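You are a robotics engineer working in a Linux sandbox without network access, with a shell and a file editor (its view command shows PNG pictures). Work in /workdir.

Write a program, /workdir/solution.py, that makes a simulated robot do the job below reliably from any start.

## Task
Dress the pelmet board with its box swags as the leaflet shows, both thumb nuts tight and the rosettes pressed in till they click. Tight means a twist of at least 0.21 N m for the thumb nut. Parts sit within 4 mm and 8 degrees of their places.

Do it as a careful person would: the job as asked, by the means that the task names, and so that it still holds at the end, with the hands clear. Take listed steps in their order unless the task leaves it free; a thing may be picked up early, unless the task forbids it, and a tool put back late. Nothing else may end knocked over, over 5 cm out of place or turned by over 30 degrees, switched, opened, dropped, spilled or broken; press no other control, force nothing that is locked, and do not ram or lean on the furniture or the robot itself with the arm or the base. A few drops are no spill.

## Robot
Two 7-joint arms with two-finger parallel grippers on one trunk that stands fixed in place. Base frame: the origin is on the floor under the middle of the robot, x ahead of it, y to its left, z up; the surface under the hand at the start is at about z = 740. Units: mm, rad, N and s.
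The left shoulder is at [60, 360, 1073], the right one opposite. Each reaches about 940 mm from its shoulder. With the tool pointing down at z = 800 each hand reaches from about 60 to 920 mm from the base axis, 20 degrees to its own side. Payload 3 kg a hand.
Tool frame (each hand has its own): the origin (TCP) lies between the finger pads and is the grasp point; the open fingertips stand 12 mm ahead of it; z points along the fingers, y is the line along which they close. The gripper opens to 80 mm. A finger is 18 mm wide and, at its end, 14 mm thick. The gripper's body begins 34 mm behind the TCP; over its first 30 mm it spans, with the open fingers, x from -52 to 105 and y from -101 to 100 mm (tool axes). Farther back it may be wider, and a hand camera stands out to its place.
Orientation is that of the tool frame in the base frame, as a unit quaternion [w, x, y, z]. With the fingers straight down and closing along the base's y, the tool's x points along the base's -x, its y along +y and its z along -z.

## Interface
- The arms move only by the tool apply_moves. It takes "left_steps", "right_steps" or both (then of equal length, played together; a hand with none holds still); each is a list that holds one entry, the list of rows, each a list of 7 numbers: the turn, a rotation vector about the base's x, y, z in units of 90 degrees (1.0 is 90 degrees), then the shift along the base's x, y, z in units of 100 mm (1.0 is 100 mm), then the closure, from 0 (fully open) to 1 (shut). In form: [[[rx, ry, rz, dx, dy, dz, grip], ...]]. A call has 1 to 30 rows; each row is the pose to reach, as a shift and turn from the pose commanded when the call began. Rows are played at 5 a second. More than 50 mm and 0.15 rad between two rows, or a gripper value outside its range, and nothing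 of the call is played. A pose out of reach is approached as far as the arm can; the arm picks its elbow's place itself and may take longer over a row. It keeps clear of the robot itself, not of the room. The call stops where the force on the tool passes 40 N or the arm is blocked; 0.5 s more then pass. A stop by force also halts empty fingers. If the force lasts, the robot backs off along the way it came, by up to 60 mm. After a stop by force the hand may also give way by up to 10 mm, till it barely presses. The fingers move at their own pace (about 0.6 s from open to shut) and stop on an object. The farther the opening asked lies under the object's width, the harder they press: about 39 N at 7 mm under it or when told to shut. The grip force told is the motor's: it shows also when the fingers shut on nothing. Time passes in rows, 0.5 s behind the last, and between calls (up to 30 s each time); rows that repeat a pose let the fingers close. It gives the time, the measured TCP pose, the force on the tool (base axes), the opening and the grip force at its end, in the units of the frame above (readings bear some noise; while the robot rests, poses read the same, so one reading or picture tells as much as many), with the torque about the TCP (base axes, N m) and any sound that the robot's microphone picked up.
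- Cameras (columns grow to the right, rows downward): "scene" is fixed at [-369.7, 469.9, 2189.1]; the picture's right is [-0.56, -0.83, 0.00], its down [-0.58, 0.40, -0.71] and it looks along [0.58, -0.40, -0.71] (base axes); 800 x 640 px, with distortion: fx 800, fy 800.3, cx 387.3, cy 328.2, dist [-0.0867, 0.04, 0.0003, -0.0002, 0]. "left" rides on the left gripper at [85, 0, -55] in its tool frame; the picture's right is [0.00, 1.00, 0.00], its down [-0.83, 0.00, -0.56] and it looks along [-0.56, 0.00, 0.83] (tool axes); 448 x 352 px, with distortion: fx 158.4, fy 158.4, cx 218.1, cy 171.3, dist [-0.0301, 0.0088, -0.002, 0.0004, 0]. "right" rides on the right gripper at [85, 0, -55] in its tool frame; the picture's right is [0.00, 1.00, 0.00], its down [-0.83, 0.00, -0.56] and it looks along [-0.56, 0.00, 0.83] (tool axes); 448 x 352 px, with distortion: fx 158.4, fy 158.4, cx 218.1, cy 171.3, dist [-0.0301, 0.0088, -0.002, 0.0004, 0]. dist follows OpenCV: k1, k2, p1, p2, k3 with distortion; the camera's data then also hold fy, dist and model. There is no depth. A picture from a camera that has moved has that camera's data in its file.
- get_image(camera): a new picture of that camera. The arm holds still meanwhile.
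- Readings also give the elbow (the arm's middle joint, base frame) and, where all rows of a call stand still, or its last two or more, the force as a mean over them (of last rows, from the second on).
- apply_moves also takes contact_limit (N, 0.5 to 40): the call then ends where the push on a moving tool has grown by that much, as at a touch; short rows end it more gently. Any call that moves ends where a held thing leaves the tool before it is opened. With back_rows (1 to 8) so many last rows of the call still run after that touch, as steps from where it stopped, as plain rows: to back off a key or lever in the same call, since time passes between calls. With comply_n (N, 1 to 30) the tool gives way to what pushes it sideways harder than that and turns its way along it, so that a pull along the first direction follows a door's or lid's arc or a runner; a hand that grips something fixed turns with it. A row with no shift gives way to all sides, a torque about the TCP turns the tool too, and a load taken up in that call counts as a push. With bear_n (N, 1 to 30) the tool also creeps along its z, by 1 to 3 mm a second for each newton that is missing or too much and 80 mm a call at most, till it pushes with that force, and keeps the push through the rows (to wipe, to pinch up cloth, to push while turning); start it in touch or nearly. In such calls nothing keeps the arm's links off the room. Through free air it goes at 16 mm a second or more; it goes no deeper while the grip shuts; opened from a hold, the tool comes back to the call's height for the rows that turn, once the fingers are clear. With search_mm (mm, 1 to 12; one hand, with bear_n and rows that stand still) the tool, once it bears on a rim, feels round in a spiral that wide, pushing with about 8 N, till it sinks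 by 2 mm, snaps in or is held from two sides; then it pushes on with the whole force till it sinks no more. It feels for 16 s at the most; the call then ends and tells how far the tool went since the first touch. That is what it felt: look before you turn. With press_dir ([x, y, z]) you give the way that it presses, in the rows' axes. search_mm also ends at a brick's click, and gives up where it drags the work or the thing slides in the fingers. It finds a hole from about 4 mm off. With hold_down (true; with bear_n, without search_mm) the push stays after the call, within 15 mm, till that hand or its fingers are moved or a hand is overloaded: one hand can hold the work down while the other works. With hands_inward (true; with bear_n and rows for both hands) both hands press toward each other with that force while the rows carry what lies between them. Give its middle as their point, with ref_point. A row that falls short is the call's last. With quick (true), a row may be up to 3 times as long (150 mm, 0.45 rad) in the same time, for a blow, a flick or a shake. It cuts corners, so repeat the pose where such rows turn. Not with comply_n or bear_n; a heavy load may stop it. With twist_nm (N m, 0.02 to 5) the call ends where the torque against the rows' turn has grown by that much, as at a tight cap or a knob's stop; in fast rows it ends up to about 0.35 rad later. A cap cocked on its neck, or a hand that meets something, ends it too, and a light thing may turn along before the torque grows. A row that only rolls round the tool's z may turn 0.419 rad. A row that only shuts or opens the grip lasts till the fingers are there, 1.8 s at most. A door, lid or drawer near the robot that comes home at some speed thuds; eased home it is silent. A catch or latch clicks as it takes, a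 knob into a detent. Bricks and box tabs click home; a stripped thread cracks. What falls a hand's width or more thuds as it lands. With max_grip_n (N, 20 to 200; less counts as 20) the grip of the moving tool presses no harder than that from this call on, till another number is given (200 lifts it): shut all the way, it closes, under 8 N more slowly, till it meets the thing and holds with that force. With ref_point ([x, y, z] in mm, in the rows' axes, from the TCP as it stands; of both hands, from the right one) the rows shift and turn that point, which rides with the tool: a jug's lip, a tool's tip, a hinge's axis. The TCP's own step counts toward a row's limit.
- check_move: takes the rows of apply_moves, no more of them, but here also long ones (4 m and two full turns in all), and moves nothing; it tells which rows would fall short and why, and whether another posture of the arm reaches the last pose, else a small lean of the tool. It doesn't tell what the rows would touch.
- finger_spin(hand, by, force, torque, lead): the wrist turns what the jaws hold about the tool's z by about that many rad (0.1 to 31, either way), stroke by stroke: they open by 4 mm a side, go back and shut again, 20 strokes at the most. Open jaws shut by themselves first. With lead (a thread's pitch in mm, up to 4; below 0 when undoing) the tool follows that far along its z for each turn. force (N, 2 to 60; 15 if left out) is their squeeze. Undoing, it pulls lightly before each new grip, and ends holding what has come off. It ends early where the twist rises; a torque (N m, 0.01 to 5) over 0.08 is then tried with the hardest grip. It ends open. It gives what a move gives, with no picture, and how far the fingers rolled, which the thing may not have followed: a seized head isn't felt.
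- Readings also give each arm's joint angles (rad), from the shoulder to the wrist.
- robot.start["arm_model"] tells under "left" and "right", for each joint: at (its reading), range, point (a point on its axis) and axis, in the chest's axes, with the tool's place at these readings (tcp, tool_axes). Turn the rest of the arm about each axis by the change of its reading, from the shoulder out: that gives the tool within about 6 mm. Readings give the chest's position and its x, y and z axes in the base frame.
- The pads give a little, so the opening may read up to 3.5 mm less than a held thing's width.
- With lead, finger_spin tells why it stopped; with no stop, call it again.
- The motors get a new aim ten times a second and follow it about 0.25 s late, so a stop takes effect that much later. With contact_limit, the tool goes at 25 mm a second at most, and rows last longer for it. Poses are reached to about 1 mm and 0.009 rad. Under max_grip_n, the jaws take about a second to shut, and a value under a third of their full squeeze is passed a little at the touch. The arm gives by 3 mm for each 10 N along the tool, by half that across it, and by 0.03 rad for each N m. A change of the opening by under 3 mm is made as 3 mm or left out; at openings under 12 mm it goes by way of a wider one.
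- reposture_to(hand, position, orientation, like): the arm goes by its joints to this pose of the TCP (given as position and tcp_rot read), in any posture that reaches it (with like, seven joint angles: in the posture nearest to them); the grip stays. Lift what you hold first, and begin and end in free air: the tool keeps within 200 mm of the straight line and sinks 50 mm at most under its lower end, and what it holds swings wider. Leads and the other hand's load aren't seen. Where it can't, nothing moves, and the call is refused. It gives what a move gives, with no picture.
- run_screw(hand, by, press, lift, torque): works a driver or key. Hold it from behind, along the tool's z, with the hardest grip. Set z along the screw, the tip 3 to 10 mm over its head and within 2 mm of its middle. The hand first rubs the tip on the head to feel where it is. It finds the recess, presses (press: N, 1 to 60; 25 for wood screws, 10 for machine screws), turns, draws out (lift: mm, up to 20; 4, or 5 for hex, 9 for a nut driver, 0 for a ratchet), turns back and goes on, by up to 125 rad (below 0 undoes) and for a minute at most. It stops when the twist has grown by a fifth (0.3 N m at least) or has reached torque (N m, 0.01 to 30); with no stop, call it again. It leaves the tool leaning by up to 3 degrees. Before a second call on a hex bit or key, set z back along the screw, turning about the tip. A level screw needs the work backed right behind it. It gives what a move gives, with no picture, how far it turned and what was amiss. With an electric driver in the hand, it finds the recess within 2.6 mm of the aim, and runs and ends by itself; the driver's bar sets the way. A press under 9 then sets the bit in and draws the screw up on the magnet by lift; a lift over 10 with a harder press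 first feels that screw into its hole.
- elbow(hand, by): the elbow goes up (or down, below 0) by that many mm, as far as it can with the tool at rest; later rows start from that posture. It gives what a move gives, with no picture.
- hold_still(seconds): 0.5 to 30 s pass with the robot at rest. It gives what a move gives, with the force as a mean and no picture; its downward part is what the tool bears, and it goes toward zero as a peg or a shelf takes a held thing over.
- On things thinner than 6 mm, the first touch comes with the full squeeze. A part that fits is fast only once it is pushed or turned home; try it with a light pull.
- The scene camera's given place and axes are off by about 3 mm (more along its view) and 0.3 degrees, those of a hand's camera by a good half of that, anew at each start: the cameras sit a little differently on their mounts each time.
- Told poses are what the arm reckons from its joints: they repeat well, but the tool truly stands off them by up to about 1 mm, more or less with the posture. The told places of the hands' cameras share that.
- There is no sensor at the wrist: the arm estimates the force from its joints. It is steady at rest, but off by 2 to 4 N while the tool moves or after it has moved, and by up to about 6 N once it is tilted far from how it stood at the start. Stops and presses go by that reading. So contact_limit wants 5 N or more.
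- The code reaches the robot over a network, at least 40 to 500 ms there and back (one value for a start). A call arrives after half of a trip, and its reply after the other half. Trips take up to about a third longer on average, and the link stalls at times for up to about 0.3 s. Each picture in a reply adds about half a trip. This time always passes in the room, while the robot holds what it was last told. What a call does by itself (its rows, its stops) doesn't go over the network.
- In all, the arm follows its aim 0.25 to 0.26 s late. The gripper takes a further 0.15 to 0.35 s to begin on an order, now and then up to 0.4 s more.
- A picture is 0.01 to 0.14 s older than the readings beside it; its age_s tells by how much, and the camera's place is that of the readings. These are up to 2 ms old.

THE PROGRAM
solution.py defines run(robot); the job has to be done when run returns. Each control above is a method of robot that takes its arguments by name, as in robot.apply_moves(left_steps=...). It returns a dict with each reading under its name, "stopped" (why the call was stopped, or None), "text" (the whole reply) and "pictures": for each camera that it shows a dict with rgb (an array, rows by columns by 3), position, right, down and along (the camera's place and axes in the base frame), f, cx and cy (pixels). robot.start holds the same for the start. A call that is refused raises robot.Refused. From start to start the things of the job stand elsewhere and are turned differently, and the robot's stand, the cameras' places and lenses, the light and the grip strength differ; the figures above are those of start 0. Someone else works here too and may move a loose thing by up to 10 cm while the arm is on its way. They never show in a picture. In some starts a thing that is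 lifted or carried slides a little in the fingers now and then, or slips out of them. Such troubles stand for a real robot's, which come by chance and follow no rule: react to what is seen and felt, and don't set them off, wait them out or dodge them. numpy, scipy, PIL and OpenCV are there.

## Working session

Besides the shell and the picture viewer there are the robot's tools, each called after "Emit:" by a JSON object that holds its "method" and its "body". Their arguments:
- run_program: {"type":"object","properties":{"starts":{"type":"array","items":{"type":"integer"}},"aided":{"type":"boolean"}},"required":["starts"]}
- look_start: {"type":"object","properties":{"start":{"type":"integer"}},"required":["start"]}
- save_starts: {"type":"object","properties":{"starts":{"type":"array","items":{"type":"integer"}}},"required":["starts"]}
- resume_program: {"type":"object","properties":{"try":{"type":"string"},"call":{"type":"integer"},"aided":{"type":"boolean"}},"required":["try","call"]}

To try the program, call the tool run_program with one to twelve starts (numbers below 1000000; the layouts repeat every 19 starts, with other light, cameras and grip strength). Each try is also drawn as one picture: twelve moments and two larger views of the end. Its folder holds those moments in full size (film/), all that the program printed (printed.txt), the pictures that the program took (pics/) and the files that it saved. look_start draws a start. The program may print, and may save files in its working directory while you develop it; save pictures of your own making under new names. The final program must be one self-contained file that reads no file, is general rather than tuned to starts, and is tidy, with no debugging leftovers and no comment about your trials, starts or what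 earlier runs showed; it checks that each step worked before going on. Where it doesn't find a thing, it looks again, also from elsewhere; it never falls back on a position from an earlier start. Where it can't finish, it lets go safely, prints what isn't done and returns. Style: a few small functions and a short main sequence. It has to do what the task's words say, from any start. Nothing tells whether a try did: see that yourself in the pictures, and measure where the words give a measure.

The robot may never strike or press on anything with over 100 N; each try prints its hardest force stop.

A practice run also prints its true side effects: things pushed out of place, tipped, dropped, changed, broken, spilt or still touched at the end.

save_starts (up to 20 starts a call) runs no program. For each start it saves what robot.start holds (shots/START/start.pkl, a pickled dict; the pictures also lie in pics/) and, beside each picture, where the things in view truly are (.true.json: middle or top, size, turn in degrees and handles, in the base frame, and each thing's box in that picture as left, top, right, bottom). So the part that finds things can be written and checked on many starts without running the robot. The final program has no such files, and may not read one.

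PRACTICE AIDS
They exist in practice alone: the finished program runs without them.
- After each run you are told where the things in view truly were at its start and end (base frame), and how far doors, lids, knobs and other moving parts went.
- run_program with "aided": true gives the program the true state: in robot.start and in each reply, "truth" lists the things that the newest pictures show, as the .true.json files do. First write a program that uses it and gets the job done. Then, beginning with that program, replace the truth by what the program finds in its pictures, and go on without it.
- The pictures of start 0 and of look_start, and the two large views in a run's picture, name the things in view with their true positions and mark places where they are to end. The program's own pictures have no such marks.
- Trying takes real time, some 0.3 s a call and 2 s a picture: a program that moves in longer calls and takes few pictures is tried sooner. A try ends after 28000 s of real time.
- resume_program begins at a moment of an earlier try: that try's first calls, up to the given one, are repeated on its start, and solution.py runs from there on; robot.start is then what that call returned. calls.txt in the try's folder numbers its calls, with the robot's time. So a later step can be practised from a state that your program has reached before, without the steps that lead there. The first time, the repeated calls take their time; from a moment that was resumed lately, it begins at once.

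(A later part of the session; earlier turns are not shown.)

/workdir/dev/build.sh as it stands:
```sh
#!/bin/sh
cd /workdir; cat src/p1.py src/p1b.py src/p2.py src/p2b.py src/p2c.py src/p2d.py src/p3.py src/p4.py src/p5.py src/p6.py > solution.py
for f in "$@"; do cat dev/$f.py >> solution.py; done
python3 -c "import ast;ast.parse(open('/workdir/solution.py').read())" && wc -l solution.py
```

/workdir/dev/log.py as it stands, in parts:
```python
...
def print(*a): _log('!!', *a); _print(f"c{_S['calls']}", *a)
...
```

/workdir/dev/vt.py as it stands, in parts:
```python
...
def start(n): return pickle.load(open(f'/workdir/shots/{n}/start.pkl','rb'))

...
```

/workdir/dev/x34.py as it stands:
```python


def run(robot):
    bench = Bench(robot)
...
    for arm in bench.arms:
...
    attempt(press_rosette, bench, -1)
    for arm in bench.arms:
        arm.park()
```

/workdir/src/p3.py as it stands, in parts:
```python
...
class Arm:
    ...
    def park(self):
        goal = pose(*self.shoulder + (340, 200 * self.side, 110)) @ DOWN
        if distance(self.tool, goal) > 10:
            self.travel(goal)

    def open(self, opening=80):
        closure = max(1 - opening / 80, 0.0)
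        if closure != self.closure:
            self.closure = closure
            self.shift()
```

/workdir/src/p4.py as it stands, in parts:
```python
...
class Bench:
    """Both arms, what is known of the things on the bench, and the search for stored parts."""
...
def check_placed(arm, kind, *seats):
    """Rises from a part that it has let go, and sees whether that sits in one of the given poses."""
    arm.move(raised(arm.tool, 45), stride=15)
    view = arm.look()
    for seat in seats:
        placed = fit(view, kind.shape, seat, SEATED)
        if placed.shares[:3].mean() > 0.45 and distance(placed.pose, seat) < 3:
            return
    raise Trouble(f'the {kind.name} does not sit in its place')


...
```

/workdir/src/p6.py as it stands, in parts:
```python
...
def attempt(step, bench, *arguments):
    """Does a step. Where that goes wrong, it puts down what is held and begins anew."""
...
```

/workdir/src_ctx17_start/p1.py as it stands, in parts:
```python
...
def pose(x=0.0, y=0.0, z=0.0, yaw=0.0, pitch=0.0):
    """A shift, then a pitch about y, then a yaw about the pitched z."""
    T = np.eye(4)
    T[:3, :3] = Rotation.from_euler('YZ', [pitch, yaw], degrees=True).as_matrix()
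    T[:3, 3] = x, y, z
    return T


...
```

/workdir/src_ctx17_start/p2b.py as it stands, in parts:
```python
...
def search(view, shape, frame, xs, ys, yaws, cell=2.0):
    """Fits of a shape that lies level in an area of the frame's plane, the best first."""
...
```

```bash
cd /workdir; ls dev | tr '\n' ' '; echo; cat dev/log.py; cat dev/x34.py 2>/dev/null; ls runs | tail -20; sed -n '935,945p' runs/083_start0/calls.txt | cut -c1-200
```

```text
b2.py base.py bias.py build.sh cal_body.py drop.py e1.py e10.py e11.py e12.py e13.py e14.py e15.py e16.py e17.py e18.py e2.py e20.py e3.py e4.py e5.py e6.py e7.py e8.py e9.py f.sh ft.py ft1.py geo.py hand.pkl log.py m1.py m2.py m3.py m4.py mkset.py mont.py mv.py ortho.py par.sh pt.py ra.sh rb.sh res.py rl.sh set1.pkl show.py sub.py t1.py t10.py t11.py t12.py t13.py t14.py t15.py t16.py t17.py t18.py t19.py t2.py t20.py t21.py t22.py t23.py t24.py t25.py t25.sh t26.py t27.py t28.py t29.py t3.py t30.py t31.py t32.py t33.py t34.py t35.py t36.py t37.py t38.py t39.py t4.py t40.py t41.py t42.py t43.py t44.py t45.py t46.py t47.py t48.py t49.py t5.py t50.py t51.py t51s.py t51v.py t6.py t60.py t61.py t62.py t63.py t64.py t65.py t66.py t67.py t7.py t8.py t9.py t_ros.py unreach.pkl vt.py vt_old.py x1.py x2.py x20.py x21.py x22.py x23.py x24.py x25.py x26.py x27.py x28.py x29.py x30.py x31.py x32.py x33.py 


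# ================= development logging (not part of the final program) =================
import pickle, sys
np.set_printoptions(suppress=True, precision=2, linewidth=200)
_LOG = open('log.txt', 'w', buffering=1)
_print = print
def _log(*a): _print(*a, file=_LOG)
_S = {'n': 0, 'bench': None, 'calls': 0, 'truth': {}}
def _six(T): return np.r_[T[:3, 3], Rotation.from_matrix(T[:3, :3]).as_rotvec(degrees=True)]
def _loc(T):
    b = _S['bench']
    return _six(T if b is None or b.board is None else inv(b.board) @ T)
_call, _view, _fit, _attempt, _binit, _search = Arm.call, Arm.view, fit, attempt, Bench.__init__, search
def _Bench(self, robot):
    _binit(self, robot); _S['bench'] = self; _truth(self.arms[0], robot.start)
Bench.__init__ = _Bench
def call(self, control, **a):
    try: r = _call(self, control, **a); _S['calls'] += 1
    except self.robot.Refused as e: _log('!! refused', control, e); raise
    l = self.reply; who = sys._getframe(2).f_code.co_name
    q = l[self.name + '_joint angles']
    if q[3] > 3.0 or control == 'reposture_to' and sys._getframe(2).f_code.co_name == 'travel': _log(f"      q c{_S['calls']} {who}", np.array(q), _loc(self.tool)[:3])
    if r or l.get('heard') or control == 'finger_spin' or who in ('sink', 'open', 'bear', 'drag_out'):
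        _log(f"  c{_S['calls']} t{l['clock']:.0f} {self.name[0]} {who}/{control[:6]}", _loc(self.tool @ DOWN), 'F', l[self.name + '_force'], 'o', self.opening, l.get('heard') or '', (r or '').replace('the force on the tool changed by as much as was asked', 'touch').replace('stopped in ', '').split(';')[0][:110], l.get('fingers rolled') or '')
    return r
def _truth(self, l):
    for t in l.get('truth', []):
        old = _S['truth'].setdefault(t['name'], [])
        c = np.r_[t['centre'], t['yaw'], t['tilt']]
        if not any(norm(o[:3] - c[:3]) < 1.5 and abs(o[4] - c[4]) < 1.5 for o in old):
            old.append(c)
            if _S['calls'] > 1: _log('      TRUTH', t['name'], c, 'tool', self.tool[:3, 3])
Arm.call = call
def look(self):
    l = self.robot.get_image(camera=self.name); _S['calls'] += 1
    self.picture = l['pictures'][self.name]; old = self.tool
    self.tool = camera_pose(self.picture) @ self.mount
    if distance(old, self.tool) > 1.2: _log('      drift', _six(inv(old) @ self.tool))
    self.truth = l.get('truth'); _truth(self, l)
    return self.view()
Arm.look = look
def view(self):
    v = _view(self); _S['n'] += 1; v.n = _S['n']
    pickle.dump(dict(pic=self.picture, tool=self.tool, err=self.eye_error(), hand=self.name, opening=self.opening, board=_S['bench'].board, truth=getattr(self, 'truth', None)), open(f'v{v.n:03d}.pkl', 'wb'))
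    return v
Arm.view = view
def fit(view, shape, guess, slack):
    f = _fit(view, shape, guess, slack); who = sys._getframe(1).f_code.co_name
    if who == 'refit': return f
    if who == '<genexpr>': who = 'view' if shape is OPEN_PADS else 'onstud'
    if slack is FIRM: who = 'firm'
    if who not in ('search', 'view', 'is_a', 'firm'):
        _log(f"  c{_S['calls']} v{view.n} {who}", 'at', _loc(f.pose) if who not in ('measure', 'firm') else '', 'moved', _six(inv(guess) @ f.pose), f.shares)
        _S.setdefault('fits', []).append((view.n, who, [tuple(o) for o in shape], guess, slack, f.pose)); pickle.dump(_S['fits'], open('fits.pkl', 'wb'))
    return f
def search(view, shape, *a, **k):
    r = _search(view, shape, *a, **k)
    if sys._getframe(2).f_code.co_name != '<listcomp>': _log(f"  c{_S['calls']} v{view.n} search", ' | '.join(f'{_loc(f.pose)[[0, 1, 5]].round(1)} {f.shares.round(1)}' for f in r[:3]))
    return r
def attempt(step, bench, *a):
    _log('==', step.__name__, [getattr(x, 'name', x) for x in a[:2]], 'call', _S['calls'])
    r = _attempt(step, bench, *a)
    if step is survey: _log('   board', _six(bench.board), 'eye', [arm.eye_error() for arm in bench.arms])
    return r
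def print(*a): _log('!!', *a); _print(f"c{_S['calls']}", *a)
_measure = Load.measure
def measure(self, view):
    _S.setdefault('held', []).append((view.n, self.kind.name, self.arm.name, self.held.copy(), self.arm.opening)); pickle.dump(_S['held'], open('held.pkl', 'wb'))
    return _measure(self, view)
Load.measure = measure
import time
_find_fallen, _plan, _recheck, _match, _sight = find_fallen, plan, recheck, match, sight
def _desc(kind, T):
    L = inv(_S['bench'].board) @ T
    return f"centre {carry(L, middle(kind))[0].round(0)} up {L[2, :3].round(2)}"
def _true(kind, T):
    c = carry(T, middle(kind))[0]; ts = [t for arm in _S['bench'].arms for t in getattr(arm, 'truth', None) or [] if kind.name in t['name']]
    if not ts: return ''
    t = min(ts, key=lambda t: norm(t['centre'] - c))
    return f"TRUE {carry(inv(_S['bench'].board), t['centre'])[0].round(0)} tilt {t['tilt']} vs {np.degrees(np.arccos(T[2, 2])):.0f}"
def sight(view, kind, parts, *a):
    _S['parts'] = [(k.name, k.body, T) for k, T in parts]; return _sight(view, kind, parts, *a)
def match(sights, kind, poses, *a, **k):
    t = time.process_time(); T, q = _match(sights, kind, poses, *a, **k)
    _log(f"  c{_S['calls']} match v{[v.n for v, _ in sights]} q {q:.2f}", _desc(kind, T), _true(kind, T), ('moved %s' % _six(inv(poses[0]) @ T).round(1)) if len(poses) < 9 else '', f'{time.process_time() - t:.0f}s')
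    _S.setdefault('matches', []).append(([v.n for v, _ in sights], kind.name, kind.body, None, T, poses[0], [np.int8(c[0] * 100) for _, c in sights], _S.get('parts'), [v.in_front for v, _ in sights])); pickle.dump(_S['matches'], open('matches.pkl', 'wb'))
    return T, q
_refit = refit
def refit(view, kind, part, pivot):
    T = _refit(view, kind, part, pivot)
    _log(f"  c{_S['calls']} v{view.n} REFIT", _desc(kind, T), _true(kind, T), 'moved %s' % _six(inv(part) @ T).round(0)); return T
def recheck(kind, part, sights):
    T = _recheck(kind, part, sights)
    _log(f"  c{_S['calls']} match v{[v.n for v, _ in sights]} RE", _desc(kind, T), _true(kind, T), 'moved %s' % _six(inv(part) @ T).round(0))
    _S.setdefault('matches', []).append(([v.n for v, _ in sights], kind.name, kind.body, None, T, part, [np.int8(c[0] * 100) for _, c in sights], _S.get('parts'), [v.in_front for v, _ in sights])); pickle.dump(_S['matches'], open('matches.pkl', 'wb'))
    return T
def plan(bench, kind, part, goals, obstacles):
    t = time.process_time()
    _S.setdefault('plans', []).append((kind.name, kind.body, part, [(g.arm.name, g.tool, g.width) for g in goals], obstacles, bench.board, {k: bench.arms[0].robot.start[k] for k in bench.arms[0].robot.start if k != 'truth'})); pickle.dump(_S['plans'], open('plans.pkl', 'wb'))
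    found = _plan(bench, kind, part, goals, obstacles)
    if not found: return _log('   PLAN none', f'{time.process_time() - t:.0f}s')
    chain, route = found
    _log('   PLAN', [(g.arm.name[0] + 'L' * g.loose, g.tool[:3, 3].round(0).tolist(), g.tool[:3, 2].round(1).tolist(), round(g.width)) for g in chain], 'down', (part @ chain[0].tool)[:3, 2].round(2), 'out', (_S['bench'].local(route[1]) - _S['bench'].local(part)).round(0), f'{time.process_time() - t:.0f}s')
    return chain, route

_move0 = Arm.move
def _audit(self, goal, stride=40, **options):
    b = _S['bench']
    if b.board is not None and min(goal[2, 3], self.tool[2, 3]) < SAFE_Z + 20 and stride > 5 and 'contact_limit' not in options:
        sh, tu = gap(self.tool, goal); n = int(norm(sh) / 12) + 2; Ts = np.tile(self.tool, (n, 1, 1))
        for k, a in enumerate(np.linspace(0, 1, n)): Ts[k, :3, 3] += a * sh; Ts[k, :3, :3] = Rotation.from_rotvec(a * tu, degrees=True).as_matrix() @ self.tool[:3, :3]
        c = clearance(PALM, Ts, b.obstacles())
        if c.min() < 5: _log(f"   TIGHT c{_S['calls']} {sys._getframe(1).f_code.co_name}/{sys._getframe(2).f_code.co_name} {c.min():.0f} at", _loc(Ts[c.argmin()])[:3].round(0))
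    return _move0(self, goal, stride, **options)
Arm.move = _audit
081_start270
081_start271
082_start272
082_start273
082_start274
082_start275
082_start276
082_start277
082_start278
082_start279
082_start280
082_start282
082_start283
082_start285
083_start0
083_start1
083_start15
083_start2
083_start3
083_start5
935 2740.3 s apply_moves
936 2741.6 s apply_moves
937 2744.0 s apply_moves
938 2752.7 s apply_moves
939 2753.9 s apply_moves
940 2755.5 s apply_moves
941 2755.6 s get_image
942 2756.8 s apply_moves
943 2759.8 s apply_moves
944 2762.8 s apply_moves
945 2762.9 s get_image
```

```bash
cd /workdir; cat > dev/x34.py <<'EOF'


def run(robot):
    bench = Bench(robot)
    bench.board = pose(736.96, -150.81, 924.19, yaw=0.04)
    for arm in bench.arms:
        arm.closure = max(1 - arm.opening / 80, 0.0) if arm.opening < 79 else 0.0
    attempt(press_rosette, bench, -1)
    for arm in bench.arms:
        arm.park()
EOF
dev/build.sh log x34; grep -n "c93[0-9]\|c94[0-9]" runs/083_start0/log.txt | cut -c1-200 | head -20
```

```text
1694 solution.py
429:  c930 t2727 r sink/apply_ [ -25.4  -201.39   39.17    0.04   -0.92   -0.27] F [0.7, -1.7, 1.1] o 12.9  row 9 (right hand): touch 
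430:  c931 t2735 r bear/apply_ [ -30.3  -202.29   37.37   -0.31   -2.06    1.68] F [1.1, -1.5, 0.9] o 12.9  row 9 (right hand): it sank and bears again, or is held from two sides 
431:  c934 v141 measure at  moved [-0.47 -0.51  0.74  0.14 -2.12 -0.72] [0.21 0.67 0.68]
432:  c934 v141 see_strip at [27.62  0.78 22.13 -0.01  0.    0.18] moved [ 0.32  0.78 -0.17 -0.01  0.    0.18] [0.74 0.   0.42 0.   0.  ]
433:  c937 t2744 r sink/apply_ [ -25.3  -200.89   38.97    0.15   -0.     -0.61] F [-0.4, -1.5, 3.8] o 12.9  row 9 (right hand): touch 
434:  c938 t2753 r bear/apply_ [ -29.1  -199.98   29.87    0.38   -2.06    0.65] F [0.0, -2.7, 3.7] o 12.9  row 9 (right hand): it sank and bears again, or is held from two sides 
435:  c939 t2754 r open/apply_ [ -29.1  -199.98   29.77    0.38   -2.06    0.65] F [-0.2, -3.4, 2.6] o 21.8   
437:  c941 v142 check_placed at [   2.95 -201.03   22.91   -0.01   -0.1    -0.02] moved [-0.5   0.47 -3.24 -0.   -0.1  -0.2 ] [0.26 0.44 0.64]
439:  c945 v143 search [-49.8 276.1  20. ] [0.2 0.4 0.2] | [-62.  251.4  40.4] [0.2 0.3 0.1] | [-87.9 278.3  39.8] [0.  0.  0.5]
440:  c945 v143 search [-76.8 265.3  39.6] [0.2 0.4 0.4] | [-61.7 249.8  40.6] [0.2 0.2 0.2] | [-47.1 284.2  20. ] [0.3 0.3 0.1]
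441:  c945 v143 search [-76.9 265.4  39.7] [0.2 0.3 0.4] | [-61.  248.6  40.6] [0.3 0.2 0.4] | [-96.1 288.4  39.6] [0.2 0.  0.6]
442:  c945 v143 search [-153.9  388.6    0. ] [0.  0.5 0. ] | [-153.8  455.8   -0.2] [0.  0.5 0. ] | [-153.9  425.4    0.4] [0.  0.5 0. ]
443:  c947 t2769 r open/apply_ [-337.16 -408.81  257.73   -0.31    0.11   -0.04] F [-0.9, -2.8, -0.6] o 80.0   
```

Emit:
{"method": "resume_program", "body": {"try": "083_start0", "call": 941, "aided": true}}

```text
start 0: the program crashed; ended at 2756 s after 0 calls; force stops 0; side effects: none; picture: runs/084_start0/film.png
truly, at the start (base frame, mm): sample swag middle [587.0, 235.0, 815.0], turned -90.0 degrees; sample swag middle [587.0, -535.0, 815.0], turned -90.0 degrees; pleated tail middle [733.0, 160.0, 832.0], turned -90.0 degrees; pleated tail middle [733.0, -460.0, 832.0], turned -90.0 degrees; fabric bell middle [732.0, 260.0, 858.0], turned -90.0 degrees; cover strip middle [647.0, -173.0, 756.0], turned -90.0 degrees; thumb nut middle [576.0, -149.0, 747.0], turned -62.0 degrees; gold rosette middle [760.0, -554.0, 814.0], turned -90.0 degrees; thumb nut middle [548.0, -91.0, 747.0], turned -84.0 degrees; gold rosette middle [760.0, -626.0, 814.0], turned -90.0 degrees
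truly, at the end (base frame, mm): sample swag middle [727.0, -36.0, 870.0], turned -90.0 degrees; sample swag middle [727.0, -265.0, 870.0], turned -90.0 degrees; pleated tail middle [723.0, 51.0, 851.0], turned -90.0 degrees; pleated tail middle [724.0, -353.0, 851.0], turned -90.0 degrees; fabric bell middle [722.0, -150.0, 877.0], turned -90.0 degrees; cover strip middle [752.0, -150.0, 943.0], turned -90.0 degrees; thumb nut middle [764.0, -40.0, 956.0], turned -81.0 degrees; gold rosette middle [716.0, -352.0, 943.0], turned -91.0 degrees; thumb nut middle [764.0, -260.0, 956.0], turned -78.0 degrees; gold rosette middle [715.0, 52.0, 943.0], turned -90.0 degrees; pelmet leaflet middle [1069.0, -150.0, 973.0], turned -90.0 degrees
Traceback (most recent call last):
  File "solution.py", line 1688, in run
    bench = Bench(robot)
  File "solution.py", line 1584, in _Bench
    _binit(self, robot); _S['bench'] = self; _truth(self.arms[0], robot.start)
    ~~~~~~^^^^^^^^^^^^^
  File "solution.py", line 758, in __init__
    self.arms = [Arm(robot, name, self.sounds) for name in ('right', 'left')]
                 ~~~^^^^^^^^^^^^^^^^^^^^^^^^^^
  File "solution.py", line 572, in __init__
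    self.picture = start['pictures'][name]
                   ~~~~~~~~~~~~~~~~~^^^^^^
KeyError: 'left'
```

```bash
cd /workdir; cat > dev/x34.py <<'EOF'


def run(robot):
    for name in ('left', 'right'):
        if name not in robot.start['pictures']:
            robot.start['pictures'][name] = robot.get_image(camera=name)['pictures'][name]
    bench = Bench(robot)
    bench.board = pose(736.96, -150.81, 924.19, yaw=0.04)
    for arm in bench.arms:
        arm.closure = max(1 - arm.opening / 80, 0.0) if arm.opening < 79 else 0.0
    attempt(press_rosette, bench, -1)
    for arm in bench.arms:
        arm.park()
EOF
dev/build.sh log x34
```

```text
1697 solution.py
```

Emit:
{"method": "resume_program", "body": {"try": "083_start0", "call": 941, "aided": true}}

```text
start 0: the program ran to its end; ended at 2776 s after 13 calls; force stops 0; side effects: none; picture: runs/085_start0/film.png
truly, at the start (base frame, mm): sample swag middle [587.0, 235.0, 815.0], turned -90.0 degrees; sample swag middle [587.0, -535.0, 815.0], turned -90.0 degrees; pleated tail middle [733.0, 160.0, 832.0], turned -90.0 degrees; pleated tail middle [733.0, -460.0, 832.0], turned -90.0 degrees; fabric bell middle [732.0, 260.0, 858.0], turned -90.0 degrees; cover strip middle [647.0, -173.0, 756.0], turned -90.0 degrees; thumb nut middle [576.0, -149.0, 747.0], turned -62.0 degrees; gold rosette middle [760.0, -554.0, 814.0], turned -90.0 degrees; thumb nut middle [548.0, -91.0, 747.0], turned -84.0 degrees; gold rosette middle [760.0, -626.0, 814.0], turned -90.0 degrees
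truly, at the end (base frame, mm): sample swag middle [727.0, -36.0, 870.0], turned -90.0 degrees; sample swag middle [727.0, -265.0, 870.0], turned -90.0 degrees; pleated tail middle [723.0, 51.0, 851.0], turned -90.0 degrees; pleated tail middle [724.0, -353.0, 851.0], turned -90.0 degrees; fabric bell middle [722.0, -150.0, 877.0], turned -90.0 degrees; cover strip middle [752.0, -150.0, 943.0], turned -90.0 degrees; thumb nut middle [764.0, -40.0, 956.0], turned -81.0 degrees; gold rosette middle [716.0, -352.0, 943.0], turned -89.0 degrees; thumb nut middle [764.0, -260.0, 956.0], turned -78.0 degrees; gold rosette middle [715.0, 52.0, 943.0], turned -90.0 degrees
c10 the rosette does not sit in its place; 7 more tries
```

```bash
cd /workdir; cut -c1-220 runs/085_start0/log.txt; ls runs/085_start0 runs/085_start0/pics; sed -n '425,440p' runs/083_start0/log.txt | cut -c1-200
```

```text
== press_rosette [-1] call 0
  c4 t2762 r open/apply_ [   3.   -202.09   68.81   -0.23    0.11    0.07] F [0.4, -2.6, 1.6] o 0.0   
  c6 t2766 r sink/apply_ [   2.2  -201.59   42.11   -0.23    0.11    0.07] F [-0.9, -1.1, 3.0] o 0.0  row 12 (right hand): touch 
  c7 t2769 r bear/apply_ [   1.9  -201.79   40.91   -0.11   -0.23   -0.27] F [-3.4, -0.7, 12.9] o 0.0 snap  
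  c8 t2770 r bear/apply_ [   1.9  -201.79   40.91   -0.11   -0.11   -0.27] F [-1.4, -0.6, 6.4] o 0.0   
      TRUTH gold rosette [ 716. -352.  943.  -89.    0.] tool [ 739.17 -352.89 1008.25]
  c10 v1 check_placed at [   2.38 -201.05   30.25   -0.02    0.11    0.24] moved [-0.12  1.15  3.95 -0.02  0.11  0.24] [0.69 0.73 1.  ]
!! the rosette does not sit in its place; 7 more tries
runs/085_start0:
calls.txt
film
film.png
fits.pkl
log.txt
pics
printed.txt
solution.py
v001.pkl

runs/085_start0/pics:
1008_right.json
1008_right.png
1009_left.json
1009_left.png
1019_right.json
1019_right.png
  c924 v139 measure at  moved [ 0.18 -0.34  0.28  0.1  -0.73 -0.85] [0.38 0.56 0.73]
   HELD TRUE [ -30. -174.   57.] tilt 13 vs 0 est [ -30. -173.   58.]
  c925 v140 measure at  moved [ 0.27 -0.31  0.33  0.08 -0.42 -0.78] [0.31 0.71 0.82]
  c925 v140 see_strip at [27.46  0.74 22.03 -0.01  0.    0.26] moved [ 0.16  0.74 -0.27 -0.01  0.    0.26] [0.78 0.   0.35 0.   0.2 ]
  c930 t2727 r sink/apply_ [ -25.4  -201.39   39.17    0.04   -0.92   -0.27] F [0.7, -1.7, 1.1] o 12.9  row 9 (right hand): touch 
  c931 t2735 r bear/apply_ [ -30.3  -202.29   37.37   -0.31   -2.06    1.68] F [1.1, -1.5, 0.9] o 12.9  row 9 (right hand): it sank and bears again, or is held from two sides 
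  c934 v141 measure at  moved [-0.47 -0.51  0.74  0.14 -2.12 -0.72] [0.21 0.67 0.68]
  c934 v141 see_strip at [27.62  0.78 22.13 -0.01  0.    0.18] moved [ 0.32  0.78 -0.17 -0.01  0.    0.18] [0.74 0.   0.42 0.   0.  ]
  c937 t2744 r sink/apply_ [ -25.3  -200.89   38.97    0.15   -0.     -0.61] F [-0.4, -1.5, 3.8] o 12.9  row 9 (right hand): touch 
  c938 t2753 r bear/apply_ [ -29.1  -199.98   29.87    0.38   -2.06    0.65] F [0.0, -2.7, 3.7] o 12.9  row 9 (right hand): it sank and bears again, or is held from two sides 
  c939 t2754 r open/apply_ [ -29.1  -199.98   29.77    0.38   -2.06    0.65] F [-0.2, -3.4, 2.6] o 21.8   
      TRUTH gold rosette [ 716. -352.  943.  -91.   12.] tool [ 708.09 -350.54  998.99]
  c941 v142 check_placed at [   2.95 -201.03   22.91   -0.01   -0.1    -0.02] moved [-0.5   0.47 -3.24 -0.   -0.1  -0.2 ] [0.26 0.44 0.64]
!! the rosette does not sit in its place
  c945 v143 search [-49.8 276.1  20. ] [0.2 0.4 0.2] | [-62.  251.4  40.4] [0.2 0.3 0.1] | [-87.9 278.3  39.8] [0.  0.  0.5]
  c945 v143 search [-76.8 265.3  39.6] [0.2 0.4 0.4] | [-61.7 249.8  40.6] [0.2 0.2 0.2] | [-47.1 284.2  20. ] [0.3 0.3 0.1]
```

```bash
cd /workdir; python3 - <<'EOF'
import glob,re,numpy as np
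rows={}
for f in sorted(glob.glob('runs/08[0-3]_start*/log.txt')):
    step=None
    for l in open(f):
        if l.startswith('=='): step=l.split()[1]+(l.split("'")[1] if "'" in l else '')
        m=re.search(r'check_placed at .* moved \[(.*?)\] \[(.*?)\]',l)
        if m:
            v=np.array(m[1].split(),float); s=np.array(m[2].split(),float)
            rows.setdefault(step,[]).append((np.linalg.norm(v[:3]),v[2],s[:3].mean(),f))
for k,r in rows.items():
    a=np.array([x[:3] for x in r])
    print(k,len(r),'dist p50/p95/max',np.percentile(a[:,0],[50,95,100]).round(1),'z',np.percentile(a[:,1],[0,50,100]).round(1),'share min/p5',np.percentile(a[:,2],[0,5]).round(2))
EOF
grep -h "board \[" runs/083_start0/log.txt | head -2
```

```text
hangswag 84 dist p50/p95/max [0.7 1.5 1.9] z [-1.5 -0.4  1.5] share min/p5 [0.9  0.92]
hangbell 42 dist p50/p95/max [0.7 1.3 1.4] z [-1.3  0.1  1.3] share min/p5 [0.79 0.79]
hangtail 84 dist p50/p95/max [0.6 1.1 1.4] z [-0.9  0.1  1.1] share min/p5 [0.93 0.95]
lay_strip 41 dist p50/p95/max [1.5 1.7 2. ] z [0.1 0.9 1.5] share min/p5 [0.61 0.63]
set_nut 79 dist p50/p95/max [0.7 1.3 2.1] z [-1.4 -0.4  1.1] share min/p5 [0.82 0.84]
tighten 81 dist p50/p95/max [0.9 1.8 2.3] z [-1.1  0.6  2.2] share min/p5 [0.69 0.76]
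set_rosette 65 dist p50/p95/max [1.  2.2 2.5] z [-0.8  0.5  2.4] share min/p5 [0.67 0.69]
press_rosette 54 dist p50/p95/max [1.7 2.5 2.9] z [-1.3  1.3  2.8] share min/p5 [0.68 0.73]
AGAIN 7 dist p50/p95/max [1.3 3.1 3.3] z [-3.2 -1.1 -0.6] share min/p5 [0.38 0.4 ]
   board [ 736.96 -150.81  924.19   -0.04    0.      0.04] eye [array([ 0.58,  0.8 , -3.55]), array([-0.03,  1.63,  1.37])]
```

```bash
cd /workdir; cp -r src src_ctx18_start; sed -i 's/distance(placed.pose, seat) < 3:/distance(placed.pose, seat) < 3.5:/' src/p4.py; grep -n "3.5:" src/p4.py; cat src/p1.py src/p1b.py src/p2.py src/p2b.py
```

```text
141:        if placed.shares[:3].mean() > 0.45 and distance(placed.pose, seat) < 3.5:
271:        if self.kind is not STRIP and self.height_over(seat, 0) > 3.5:
"""Dresses the pelmet board: swags, bell, tails, cover strip, thumb nuts, rosettes.

Poses are 4x4 matrices in the base frame (mm, degrees). In the frame of the board and of each
part, x points to the back, y along the board and z up.
"""
from collections import namedtuple
from contextlib import suppress
from itertools import pairwise, product

import cv2
import numpy as np
from numpy.linalg import inv, norm
from scipy.ndimage import map_coordinates
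from scipy.optimize import least_squares
from scipy.spatial import ConvexHull
from scipy.spatial.transform import Rotation


# ---------------------------------------------------------------- geometry

def pose(x=0.0, y=0.0, z=0.0, yaw=0.0, pitch=0.0):
    """A shift, then a pitch about y, then a yaw about the pitched z."""
    T = np.eye(4)
    T[:3, :3] = Rotation.from_euler('YZ', [pitch, yaw], degrees=True).as_matrix()
    T[:3, 3] = x, y, z
    return T


def twist(step):
    """The pose for a shift (mm) and a rotation vector (degrees)."""
    T = pose(*step[:3])
    T[:3, :3] = Rotation.from_rotvec(step[3:], degrees=True).as_matrix()
    return T


def framed(origin, axes):
    T = pose(*origin)
    T[:3, :3] = Rotation.from_matrix(np.transpose(axes)).as_matrix()
    return T


def carry(T, points):
    return np.asarray(points, float) @ T[..., :3, :3].swapaxes(-1, -2) + T[..., None, :3, 3]


def gap(start, goal):
    """The shift and the turn (degrees) from one pose to another, in base axes."""
    turn = Rotation.from_matrix(goal[:3, :3] @ start[:3, :3].T).as_rotvec(degrees=True)
    return goal[:3, 3] - start[:3, 3], turn


def distance(start, goal):
    return norm(goal[:3, 3] - start[:3, 3])


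def raised(T, height):
    return pose(z=height) @ T


def at_height(T, z):
    return raised(T, z - T[2, 3])


def heading(T):
    return np.degrees(np.arctan2(T[1, 0], T[0, 0]))


def box(xs, ys, zs=(0,)):
    return np.array([(x, y, z) for x in xs for y in ys for z in zs], float)


def ring(x, y, z, radius):
    a = np.linspace(0, 2 * np.pi, 20, endpoint=False)
    return np.c_[x + radius * np.cos(a), y + radius * np.sin(a), np.full_like(a, z)]


# ---------------------------------------------------------------- shapes

Outline = namedtuple('Outline', 'points colour sign')    # convex; sign -1 for a hole
# rest and yaws: the height of its origin and the turns that it may have where it is stored.
# body and rack: convex solids. cloth: the red of its drape.
Kind = namedtuple('Kind', 'name shape rest body cloth rack yaws', defaults=(None, (), range(-40, 41, 5)))


def drapery(name, rest, length, depth, pitch, drape, cloth, rack):
    """A swag, tail or bell. The origin is on top of the plate that it hangs by, between the holes."""
    plate = box((11.2 - depth, 11.2), (-length / 2, length / 2), (0, -11.2))
    holes = [Outline(ring(0, side * pitch / 2, 0, 4.3), 'lit red', -1) for side in SIDES]
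    return Kind(name, [Outline(plate, 'red', 1)] + holes, rest, [drape, plate], cloth, rack)


def moved(T, shape):
    return [outline._replace(points=carry(T, outline.points)) for outline in shape]


def slab(xs, corners):
    return np.array([(x, y, z) for x in xs for y, z in corners], float)


def round_brass(*levels):
    return Outline(np.vstack([ring(0, 0, z, radius) for z, radius in levels]), 'gold', 1)


def peg_shape(ys):
    levels = (0, 3.8), (7.3, 3.8), (9.5, 2.6)
    return [Outline(np.vstack([ring(0, y, z, r) for z, r in levels]), 'brown', 1) for y in ys]


def strip_shape(stud=0):
    """The origin is on top, between the round holes; studs may stand out of these."""
    bores = [np.vstack([ring(0, side * STUD_Y, 0, 4.6), ring(0, side * STUD_Y, stud, 3.7)]) for side in SIDES]
    sockets = [box((-4.2, 4.2), (-4.2, 4.2)) + (SOCKET_X, side * SOCKET_Y, 0) for side in SIDES]
    return [Outline(box((-39, 13), (-236.3, 236.3)), 'red', 1)] + [Outline(hole, 'red', -1) for hole in bores + sockets]


def rosette_shape():
    """Arm, disc and button; the origin is on the arm, over its peg."""
    def upright(*rings):
        return np.vstack([ring(0, -8.2, x, r)[:, [2, 0, 1]] for x, r in rings])
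    return [Outline(box((-45, 7.4), (-6.9, 6.9)), 'gilt', 1),
            Outline(upright((-46.6, 20.5), (-51.6, 20.5)), 'gold', 1),
            Outline(upright((-55.4, 6.4), (-57.7, 3.8)), 'red', 1)]


# The board's frame has its origin on the ledge, in the middle of the row of pegs.
SIDES = 1, -1
LEDGE_Z = 924.6                      # above the floor
PEG_YS = [side * y for y in (18, 82, 146, 184, 220) for side in SIDES]
SWAG_Y, TAIL_Y = 114, 202
STUD_X, STUD_Y = 27.3, 110
SOCKET_X, SOCKET_Y = -24.8, 202.2    # the square holes, in the strip's frame
PLATE_SEAT, STRIP_SEAT = 11, 22.3    # heights of their tops over the ledge
NUT_SEAT, ROSETTE_SEAT = 15, 4       # heights of their tops over the strip

TABLE_Z = -184.6

SWAG_CLOTH = np.array([(x, y, z) for y in np.linspace(-109, 109, 7)
                       for x in (-15, y * y / 2100 - 26) for z in (-12, y * y / 165 - 130)])
SWAG_DRAPE = np.array([(x, y, z) for y in np.linspace(-111, 111, 7)
                       for x in (-13, y * y / 1250 - 31.5) for z in (-11, y * y / 185 - 131)])
TAIL_DRAPE = slab((-34, -24), [(-31.5, -11), (31.5, -11), (31.5, -168), (-31.5, -82)])
TAIL_CLOTH = slab((-32.5, -27), [(-28.5, -11), (29, -11), (29, -158), (-28.5, -80)])
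BELL_CONE = np.array([(-24 - depth * np.sin(a), width * np.cos(a), z) for a in np.linspace(0, np.pi, 5)
                      for depth, width, z in ((9, 19, -11), (16, 30, -111))])
SWAG_RACK = [box((-11, 11), (y - 11, y + 11), (0, -141)) for y in (-32, 32)] + [box((-11, 35), (-45, 45), (-132, -141))]
TALL_RACK = [box((-24, 11), (-32, 32), (0, -177)), box((-24, 32), (-32, 32), (-160, -177))]

SWAG = drapery('swag', -44.3, 104.4, 34, 64, SWAG_DRAPE, SWAG_CLOTH, SWAG_RACK)
BELL = drapery('bell', -8.3, 58, 48.4, 36, BELL_CONE, BELL_CONE, TALL_RACK)
TAILS = {side: drapery('tail', -8.3, 64.4, 50, 36, TAIL_DRAPE * (1, side, 1), TAIL_CLOTH * (1, side, 1), TALL_RACK)
         for side in SIDES}
STRIP = Kind('cover strip', strip_shape(), -164, [box((-39, 13), (-236, 236), (0, -11))], yaws=range(-40, 41, 2))
NUT_DISC, NUT_HOLE = round_brass((0, 14.7), (-9, 14.7)), Outline(ring(0, 0, 0, 3.8), 'lit gold', -1)
NUT = Kind('thumb nut', [NUT_DISC, NUT_HOLE], -171, [NUT_DISC.points[::2] * (1, 1, 4 / 3)], yaws=[0])
UPTURNED_NUT = NUT._replace(shape=[round_brass((0, 7.5), (-6.3, 14.7), (-15, 14.7)), NUT_HOLE])
STANDING_NUT = NUT._replace(shape=moved(pose(-4.5, pitch=-90), [NUT_DISC, round_brass((-7, 7), (-15, 7))]),
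                            yaws=range(0, 360, 15))
ROSETTE = Kind('rosette', rosette_shape(), -102.3,
               [box((-45, 7.4), (-6.9, 6.9), (0, -3)), rosette_shape()[1].points[::2],
                box((-3.7, 3.7), (-3.7, 3.7), (-3, -12.5))],
               rack=[box((-56, 16), (-36, 36), (-30, -83)), box((-38, 16), (-36, 36), (-3, -83))])
LEAFLET = Kind('leaflet', [], 0, [box((110, 200), (-300, 300), (-20, 400))])    # its red drawings are no parts

# The table, the board, its stand and the battens that the strip lies on.
FIXTURES = [box((-229, 600), (-700, 650), (TABLE_Z - 60, TABLE_Z)), box((-13, 70), (-238, 238), (-60, 12)),
            box((-12, 78), (-193, 193), (TABLE_Z, -169))]
FIXTURES += [box(xs, (side * y - half, side * y + half), zs) for side in SIDES for xs, y, half, zs in (
    ((20, 46), 140, 13, (-169, -60)), ((-144, -28), 146, 11, (TABLE_Z, -175)), ((23, 32), STUD_Y, 4, (12, 39)))]

PAD_RIM = np.array([(6.2, 51, 12.5), (6.0, 40.2, 12.2), (2.4, 37, 7.0), (-0.5, 37, 2.9),
                    (-6.2, 39.6, -5.4), (-6.3, 47.9, -5.6), (-1.0, 55.6, 2.1)])
OPEN_PADS = [Outline(PAD_RIM * (1, side, 1), 'dark', 1) for side in SIDES]    # in the tool's frame
FINGER = np.vstack([box((-9, 9), (0, 14), (12, -6)), box((-9, 9), (14, 36), [-34])])
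PALM = [box((-26, 26), (-101, 101), (-34, -105)), box((-54, 0), (-18, 18), (-40, -80)),
        box((62, 105), (-22, 22), (-38, -80)), box((0, 90), (-22, 22), (-70, -130)),
        box((-48, 48), (-48, 48), (-105, -220)), np.vstack([ring(-41, -41, z, 32)[::2] for z in (-108, -150)])]
PLAY = 18      # the fingers come in so much wider than the part
WAY_IN = 45    # and from so far off


# ---------------------------------------------------------------- vision

# Mixes of red, green and blue that bring a colour out, and the range of tint that tells it from the rest.
COLOURS = {'red': (1, -1.3, 0), 'lit red': (1, -0.9, 0), 'gold': (0, 1, -1.3), 'lit gold': (0, 1, -0.8),
           'gilt': (-0.8, 1.6, -0.8), 'brown': (1, 0, -1.6), 'dark': (-0.3, -0.4, -0.3)}
TINTS = {'red': (0.05, 0.25), 'gold': (0, 0.12), 'gilt': (0.01, 0.06), 'brown': (-0.15, 0.1)}
LAST_ROW = 288    # the gripper's body hides the rows below

# How far a guess may be off: x, y, z in mm, then about x, y, z in degrees.
LYING = 4, 4, 1, 0.05, 0.05, 3
FIXED = 2, 2, 1, 0.05, 0.05, 0.1
SHIFTED = 3, 3, 3, 0.01, 0.01, 0.01
SHAKY = 4, 4, 4, 5, 5, 5
SEATED = 1, 1, 3, 0.5, 0.5, 1
HELD = 2, 0.4, 1, 0.5, 2, 0.7
FIRM = 0.05, 0.2, 0.05, 0.2, 0.05, 0.5

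Fit = namedtuple('Fit', 'pose shares')


def camera_pose(picture):
    return framed(picture['position'], [picture['right'], picture['down'], picture['along']])


class View:
    """A picture of a hand camera, balanced on the white body of the gripper."""

    def __init__(self, picture, eye_shift=(0, 0, 0), in_front=()):
        self.to_camera, self.in_front = inv(pose(*eye_shift) @ camera_pose(picture)), list(in_front)
        self.focal = np.array([picture['f'], picture['fy']])
        self.centre = np.array([picture['cx'], picture['cy']])
        self.dist = picture['dist']
        rgb = np.asarray(picture['rgb'], np.float32)
        white = rgb[310:345, 100:350].mean((0, 1))
        self.rgb = cv2.GaussianBlur(rgb / white * white.mean() / np.median(rgb[:LAST_ROW]), (0, 0), 0.6)

    def project(self, points):
        c = carry(self.to_camera, points)
        x, y = np.moveaxis(c[..., :2] / np.maximum(c[..., 2:], 1), -1, 0).clip(-2, 2)
        k1, k2, p1, p2, k3 = self.dist
        r = x * x + y * y
        bend = 1 + r * (k1 + r * (k2 + r * k3))
        return np.stack([x * bend + 2 * p1 * x * y + p2 * (r + 2 * x * x),
                         y * bend + 2 * p2 * x * y + p1 * (r + 2 * y * y)], -1) * self.focal + self.centre

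    def inside(self, pixels):
        return ((pixels > 2) & (pixels < (self.rgb.shape[1] - 3, LAST_ROW))).all(-1)

    def sample(self, pixels):
        return cv2.remap(self.rgb, pixels.astype(np.float32), None, cv2.INTER_LINEAR)

    def tint(self, points, colour):
        pixels = self.project(points)
        return tint(self.sample(pixels), colour) * self.inside(pixels)


def tint(rgb, colour):
    """How much each pixel shows a colour, from 0 to 1, whatever the brightness."""
    return np.interp(rgb @ COLOURS[colour] / (rgb.sum(-1) + 0.1), TINTS[colour], (0, 1))


def silhouette(view, outline, T):
    """Points along the outline's rim as the view sees it, with their outward normals in the picture."""
    pixels = view.project(carry(T, outline.points))
    hull = cv2.convexHull(pixels.astype(np.float32), returnPoints=False)[:, 0]
    rim = []
    for a, b in zip(hull, np.roll(hull, -1)):
        count = int(np.clip(norm(pixels[b] - pixels[a]) / 4, 1, 40))
        share = (np.arange(count)[:, None] + 0.5) / count
        start, way = outline.points[a], outline.points[b] - outline.points[a]
        rim.append(np.c_[start + share * way, np.tile(way / (norm(way) + 1e-9), (count, 1))])
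    points, ways = np.hsplit(np.vstack(rim), 2)
    along = view.project(carry(T, points + ways / 10)) - view.project(carry(T, points))
    normals = along[:, ::-1] * (1, -1) / (norm(along, axis=1)[:, None] + 1e-9)
    return points, normals


def edges(view, outline, T, span):
    """Rim points, normals, and offset and contrast of the best colour edge within span pixels of each."""
    points, normals = silhouette(view, outline, T)
    pixels = view.project(carry(T, points))
    offsets = np.arange(-span - 1, span + 1.1, 0.25)
    profile = view.sample(pixels[:, None] + normals[:, None] * offsets[:, None]) @ COLOURS[outline.colour]
    drop, offsets = outline.sign * (profile[:, :-8] - profile[:, 8:]), offsets[4:-4]
    best = (drop * (1 - 0.3 * (offsets / span) ** 2)).argmax(1)
    contrast = drop[np.arange(len(best)), best] * (best > 0) * (best < len(offsets) - 1)
    crest = np.maximum(drop - 0.7 * contrast[:, None], 0) * (abs(offsets - offsets[best, None]) < 1.6)
    seen = view.inside(pixels)
    return points[seen], normals[seen], (crest @ offsets / (crest.sum(1) + 1e-9))[seen], contrast[seen]


def fit(view, shape, guess, slack):
    """Fits a shape to the colour edges; slack is how far the guess may be off (mm, degrees, own axes).

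    Returns the pose and, for each outline, the share of its rim that lies on an edge.
    """
    step, prior = np.zeros(6), np.diag(1 / np.square(slack))
    for span in (7, 7, 5, 4, 3, 2.5, 2.5, 2.5):
        T = guess @ twist(step)
        nudged = [guess @ twist(step + nudge) for nudge in np.eye(6) / 10]
        matrix, vector, shares = prior.copy(), -prior @ step, []
        for outline in shape:
            points, normals, offset, contrast = edges(view, outline, T, span)
            pixels = view.project(carry(T, points))
            slope = 10 * np.array([((view.project(carry(N, points)) - pixels) * normals).sum(1) for N in nudged])
            weight = np.clip(contrast / 0.04 - 0.5, 0, 1) / (1 + (4 * offset / span) ** 2) ** 2
            matrix += slope * weight @ slope.T
            vector += slope * weight @ offset
            shares.append(np.sum((contrast > 0.03) & (abs(offset) < 1)) / max(len(points), 10))
        step += np.linalg.solve(matrix, vector)
    return Fit(guess @ twist(step), np.array(shares))


def stencil(shape, yaw, half, cell):
    """A plan of the shape that is positive just inside its rims and negative just outside."""
    plan = np.zeros((2 * half + 1, 2 * half + 1), np.uint8)
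    for outline in shape:
        corners = np.int32(16 * (carry(pose(yaw=yaw), outline.points)[:, 1::-1] / cell + half))
        cv2.fillConvexPoly(plan, cv2.convexHull(corners), 255 * (outline.sign > 0), cv2.LINE_AA, 4)
    return np.float32(plan) - cv2.GaussianBlur(np.float32(plan), (0, 0), 2.5)


def search(view, shape, frame, xs, ys, yaws, cell=2.0):
    """Fits of a shape that lies level in an area of the frame's plane, the best first."""
    half = int(max(norm(outline.points[:, :2], axis=1).max() for outline in shape) / cell) + 8
    axes = [np.arange(min(ends) - half * cell, max(ends) + half * cell, cell) for ends in (xs, ys)]
    grid = np.stack(np.meshgrid(*axes, [0.0], indexing='ij'), -1)[:, :, 0]
    tint = np.float32(view.tint(carry(frame, grid), shape[0].colour))
    scores = np.array([cv2.matchTemplate(tint, stencil(shape, yaw, half, cell), cv2.TM_CCORR) for yaw in yaws])
    grid, best, fits = grid[half:-half, half:-half], scores.max(0), []
    for _ in range(5):
        i, k = np.unravel_index(best.argmax(), best.shape)
        guess = frame @ pose(*grid[i, k], yaw=yaws[scores[:, i, k].argmax()])
        found = fit(view, shape, guess, LYING)
        if all(distance(found.pose, other.pose) > 20 for other in fits):
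            fits.append(found)
        best[norm(grid - grid[i, k], axis=-1) < 22] = -np.inf
    return sorted(fits, key=lambda found: -found.shares.mean())
```

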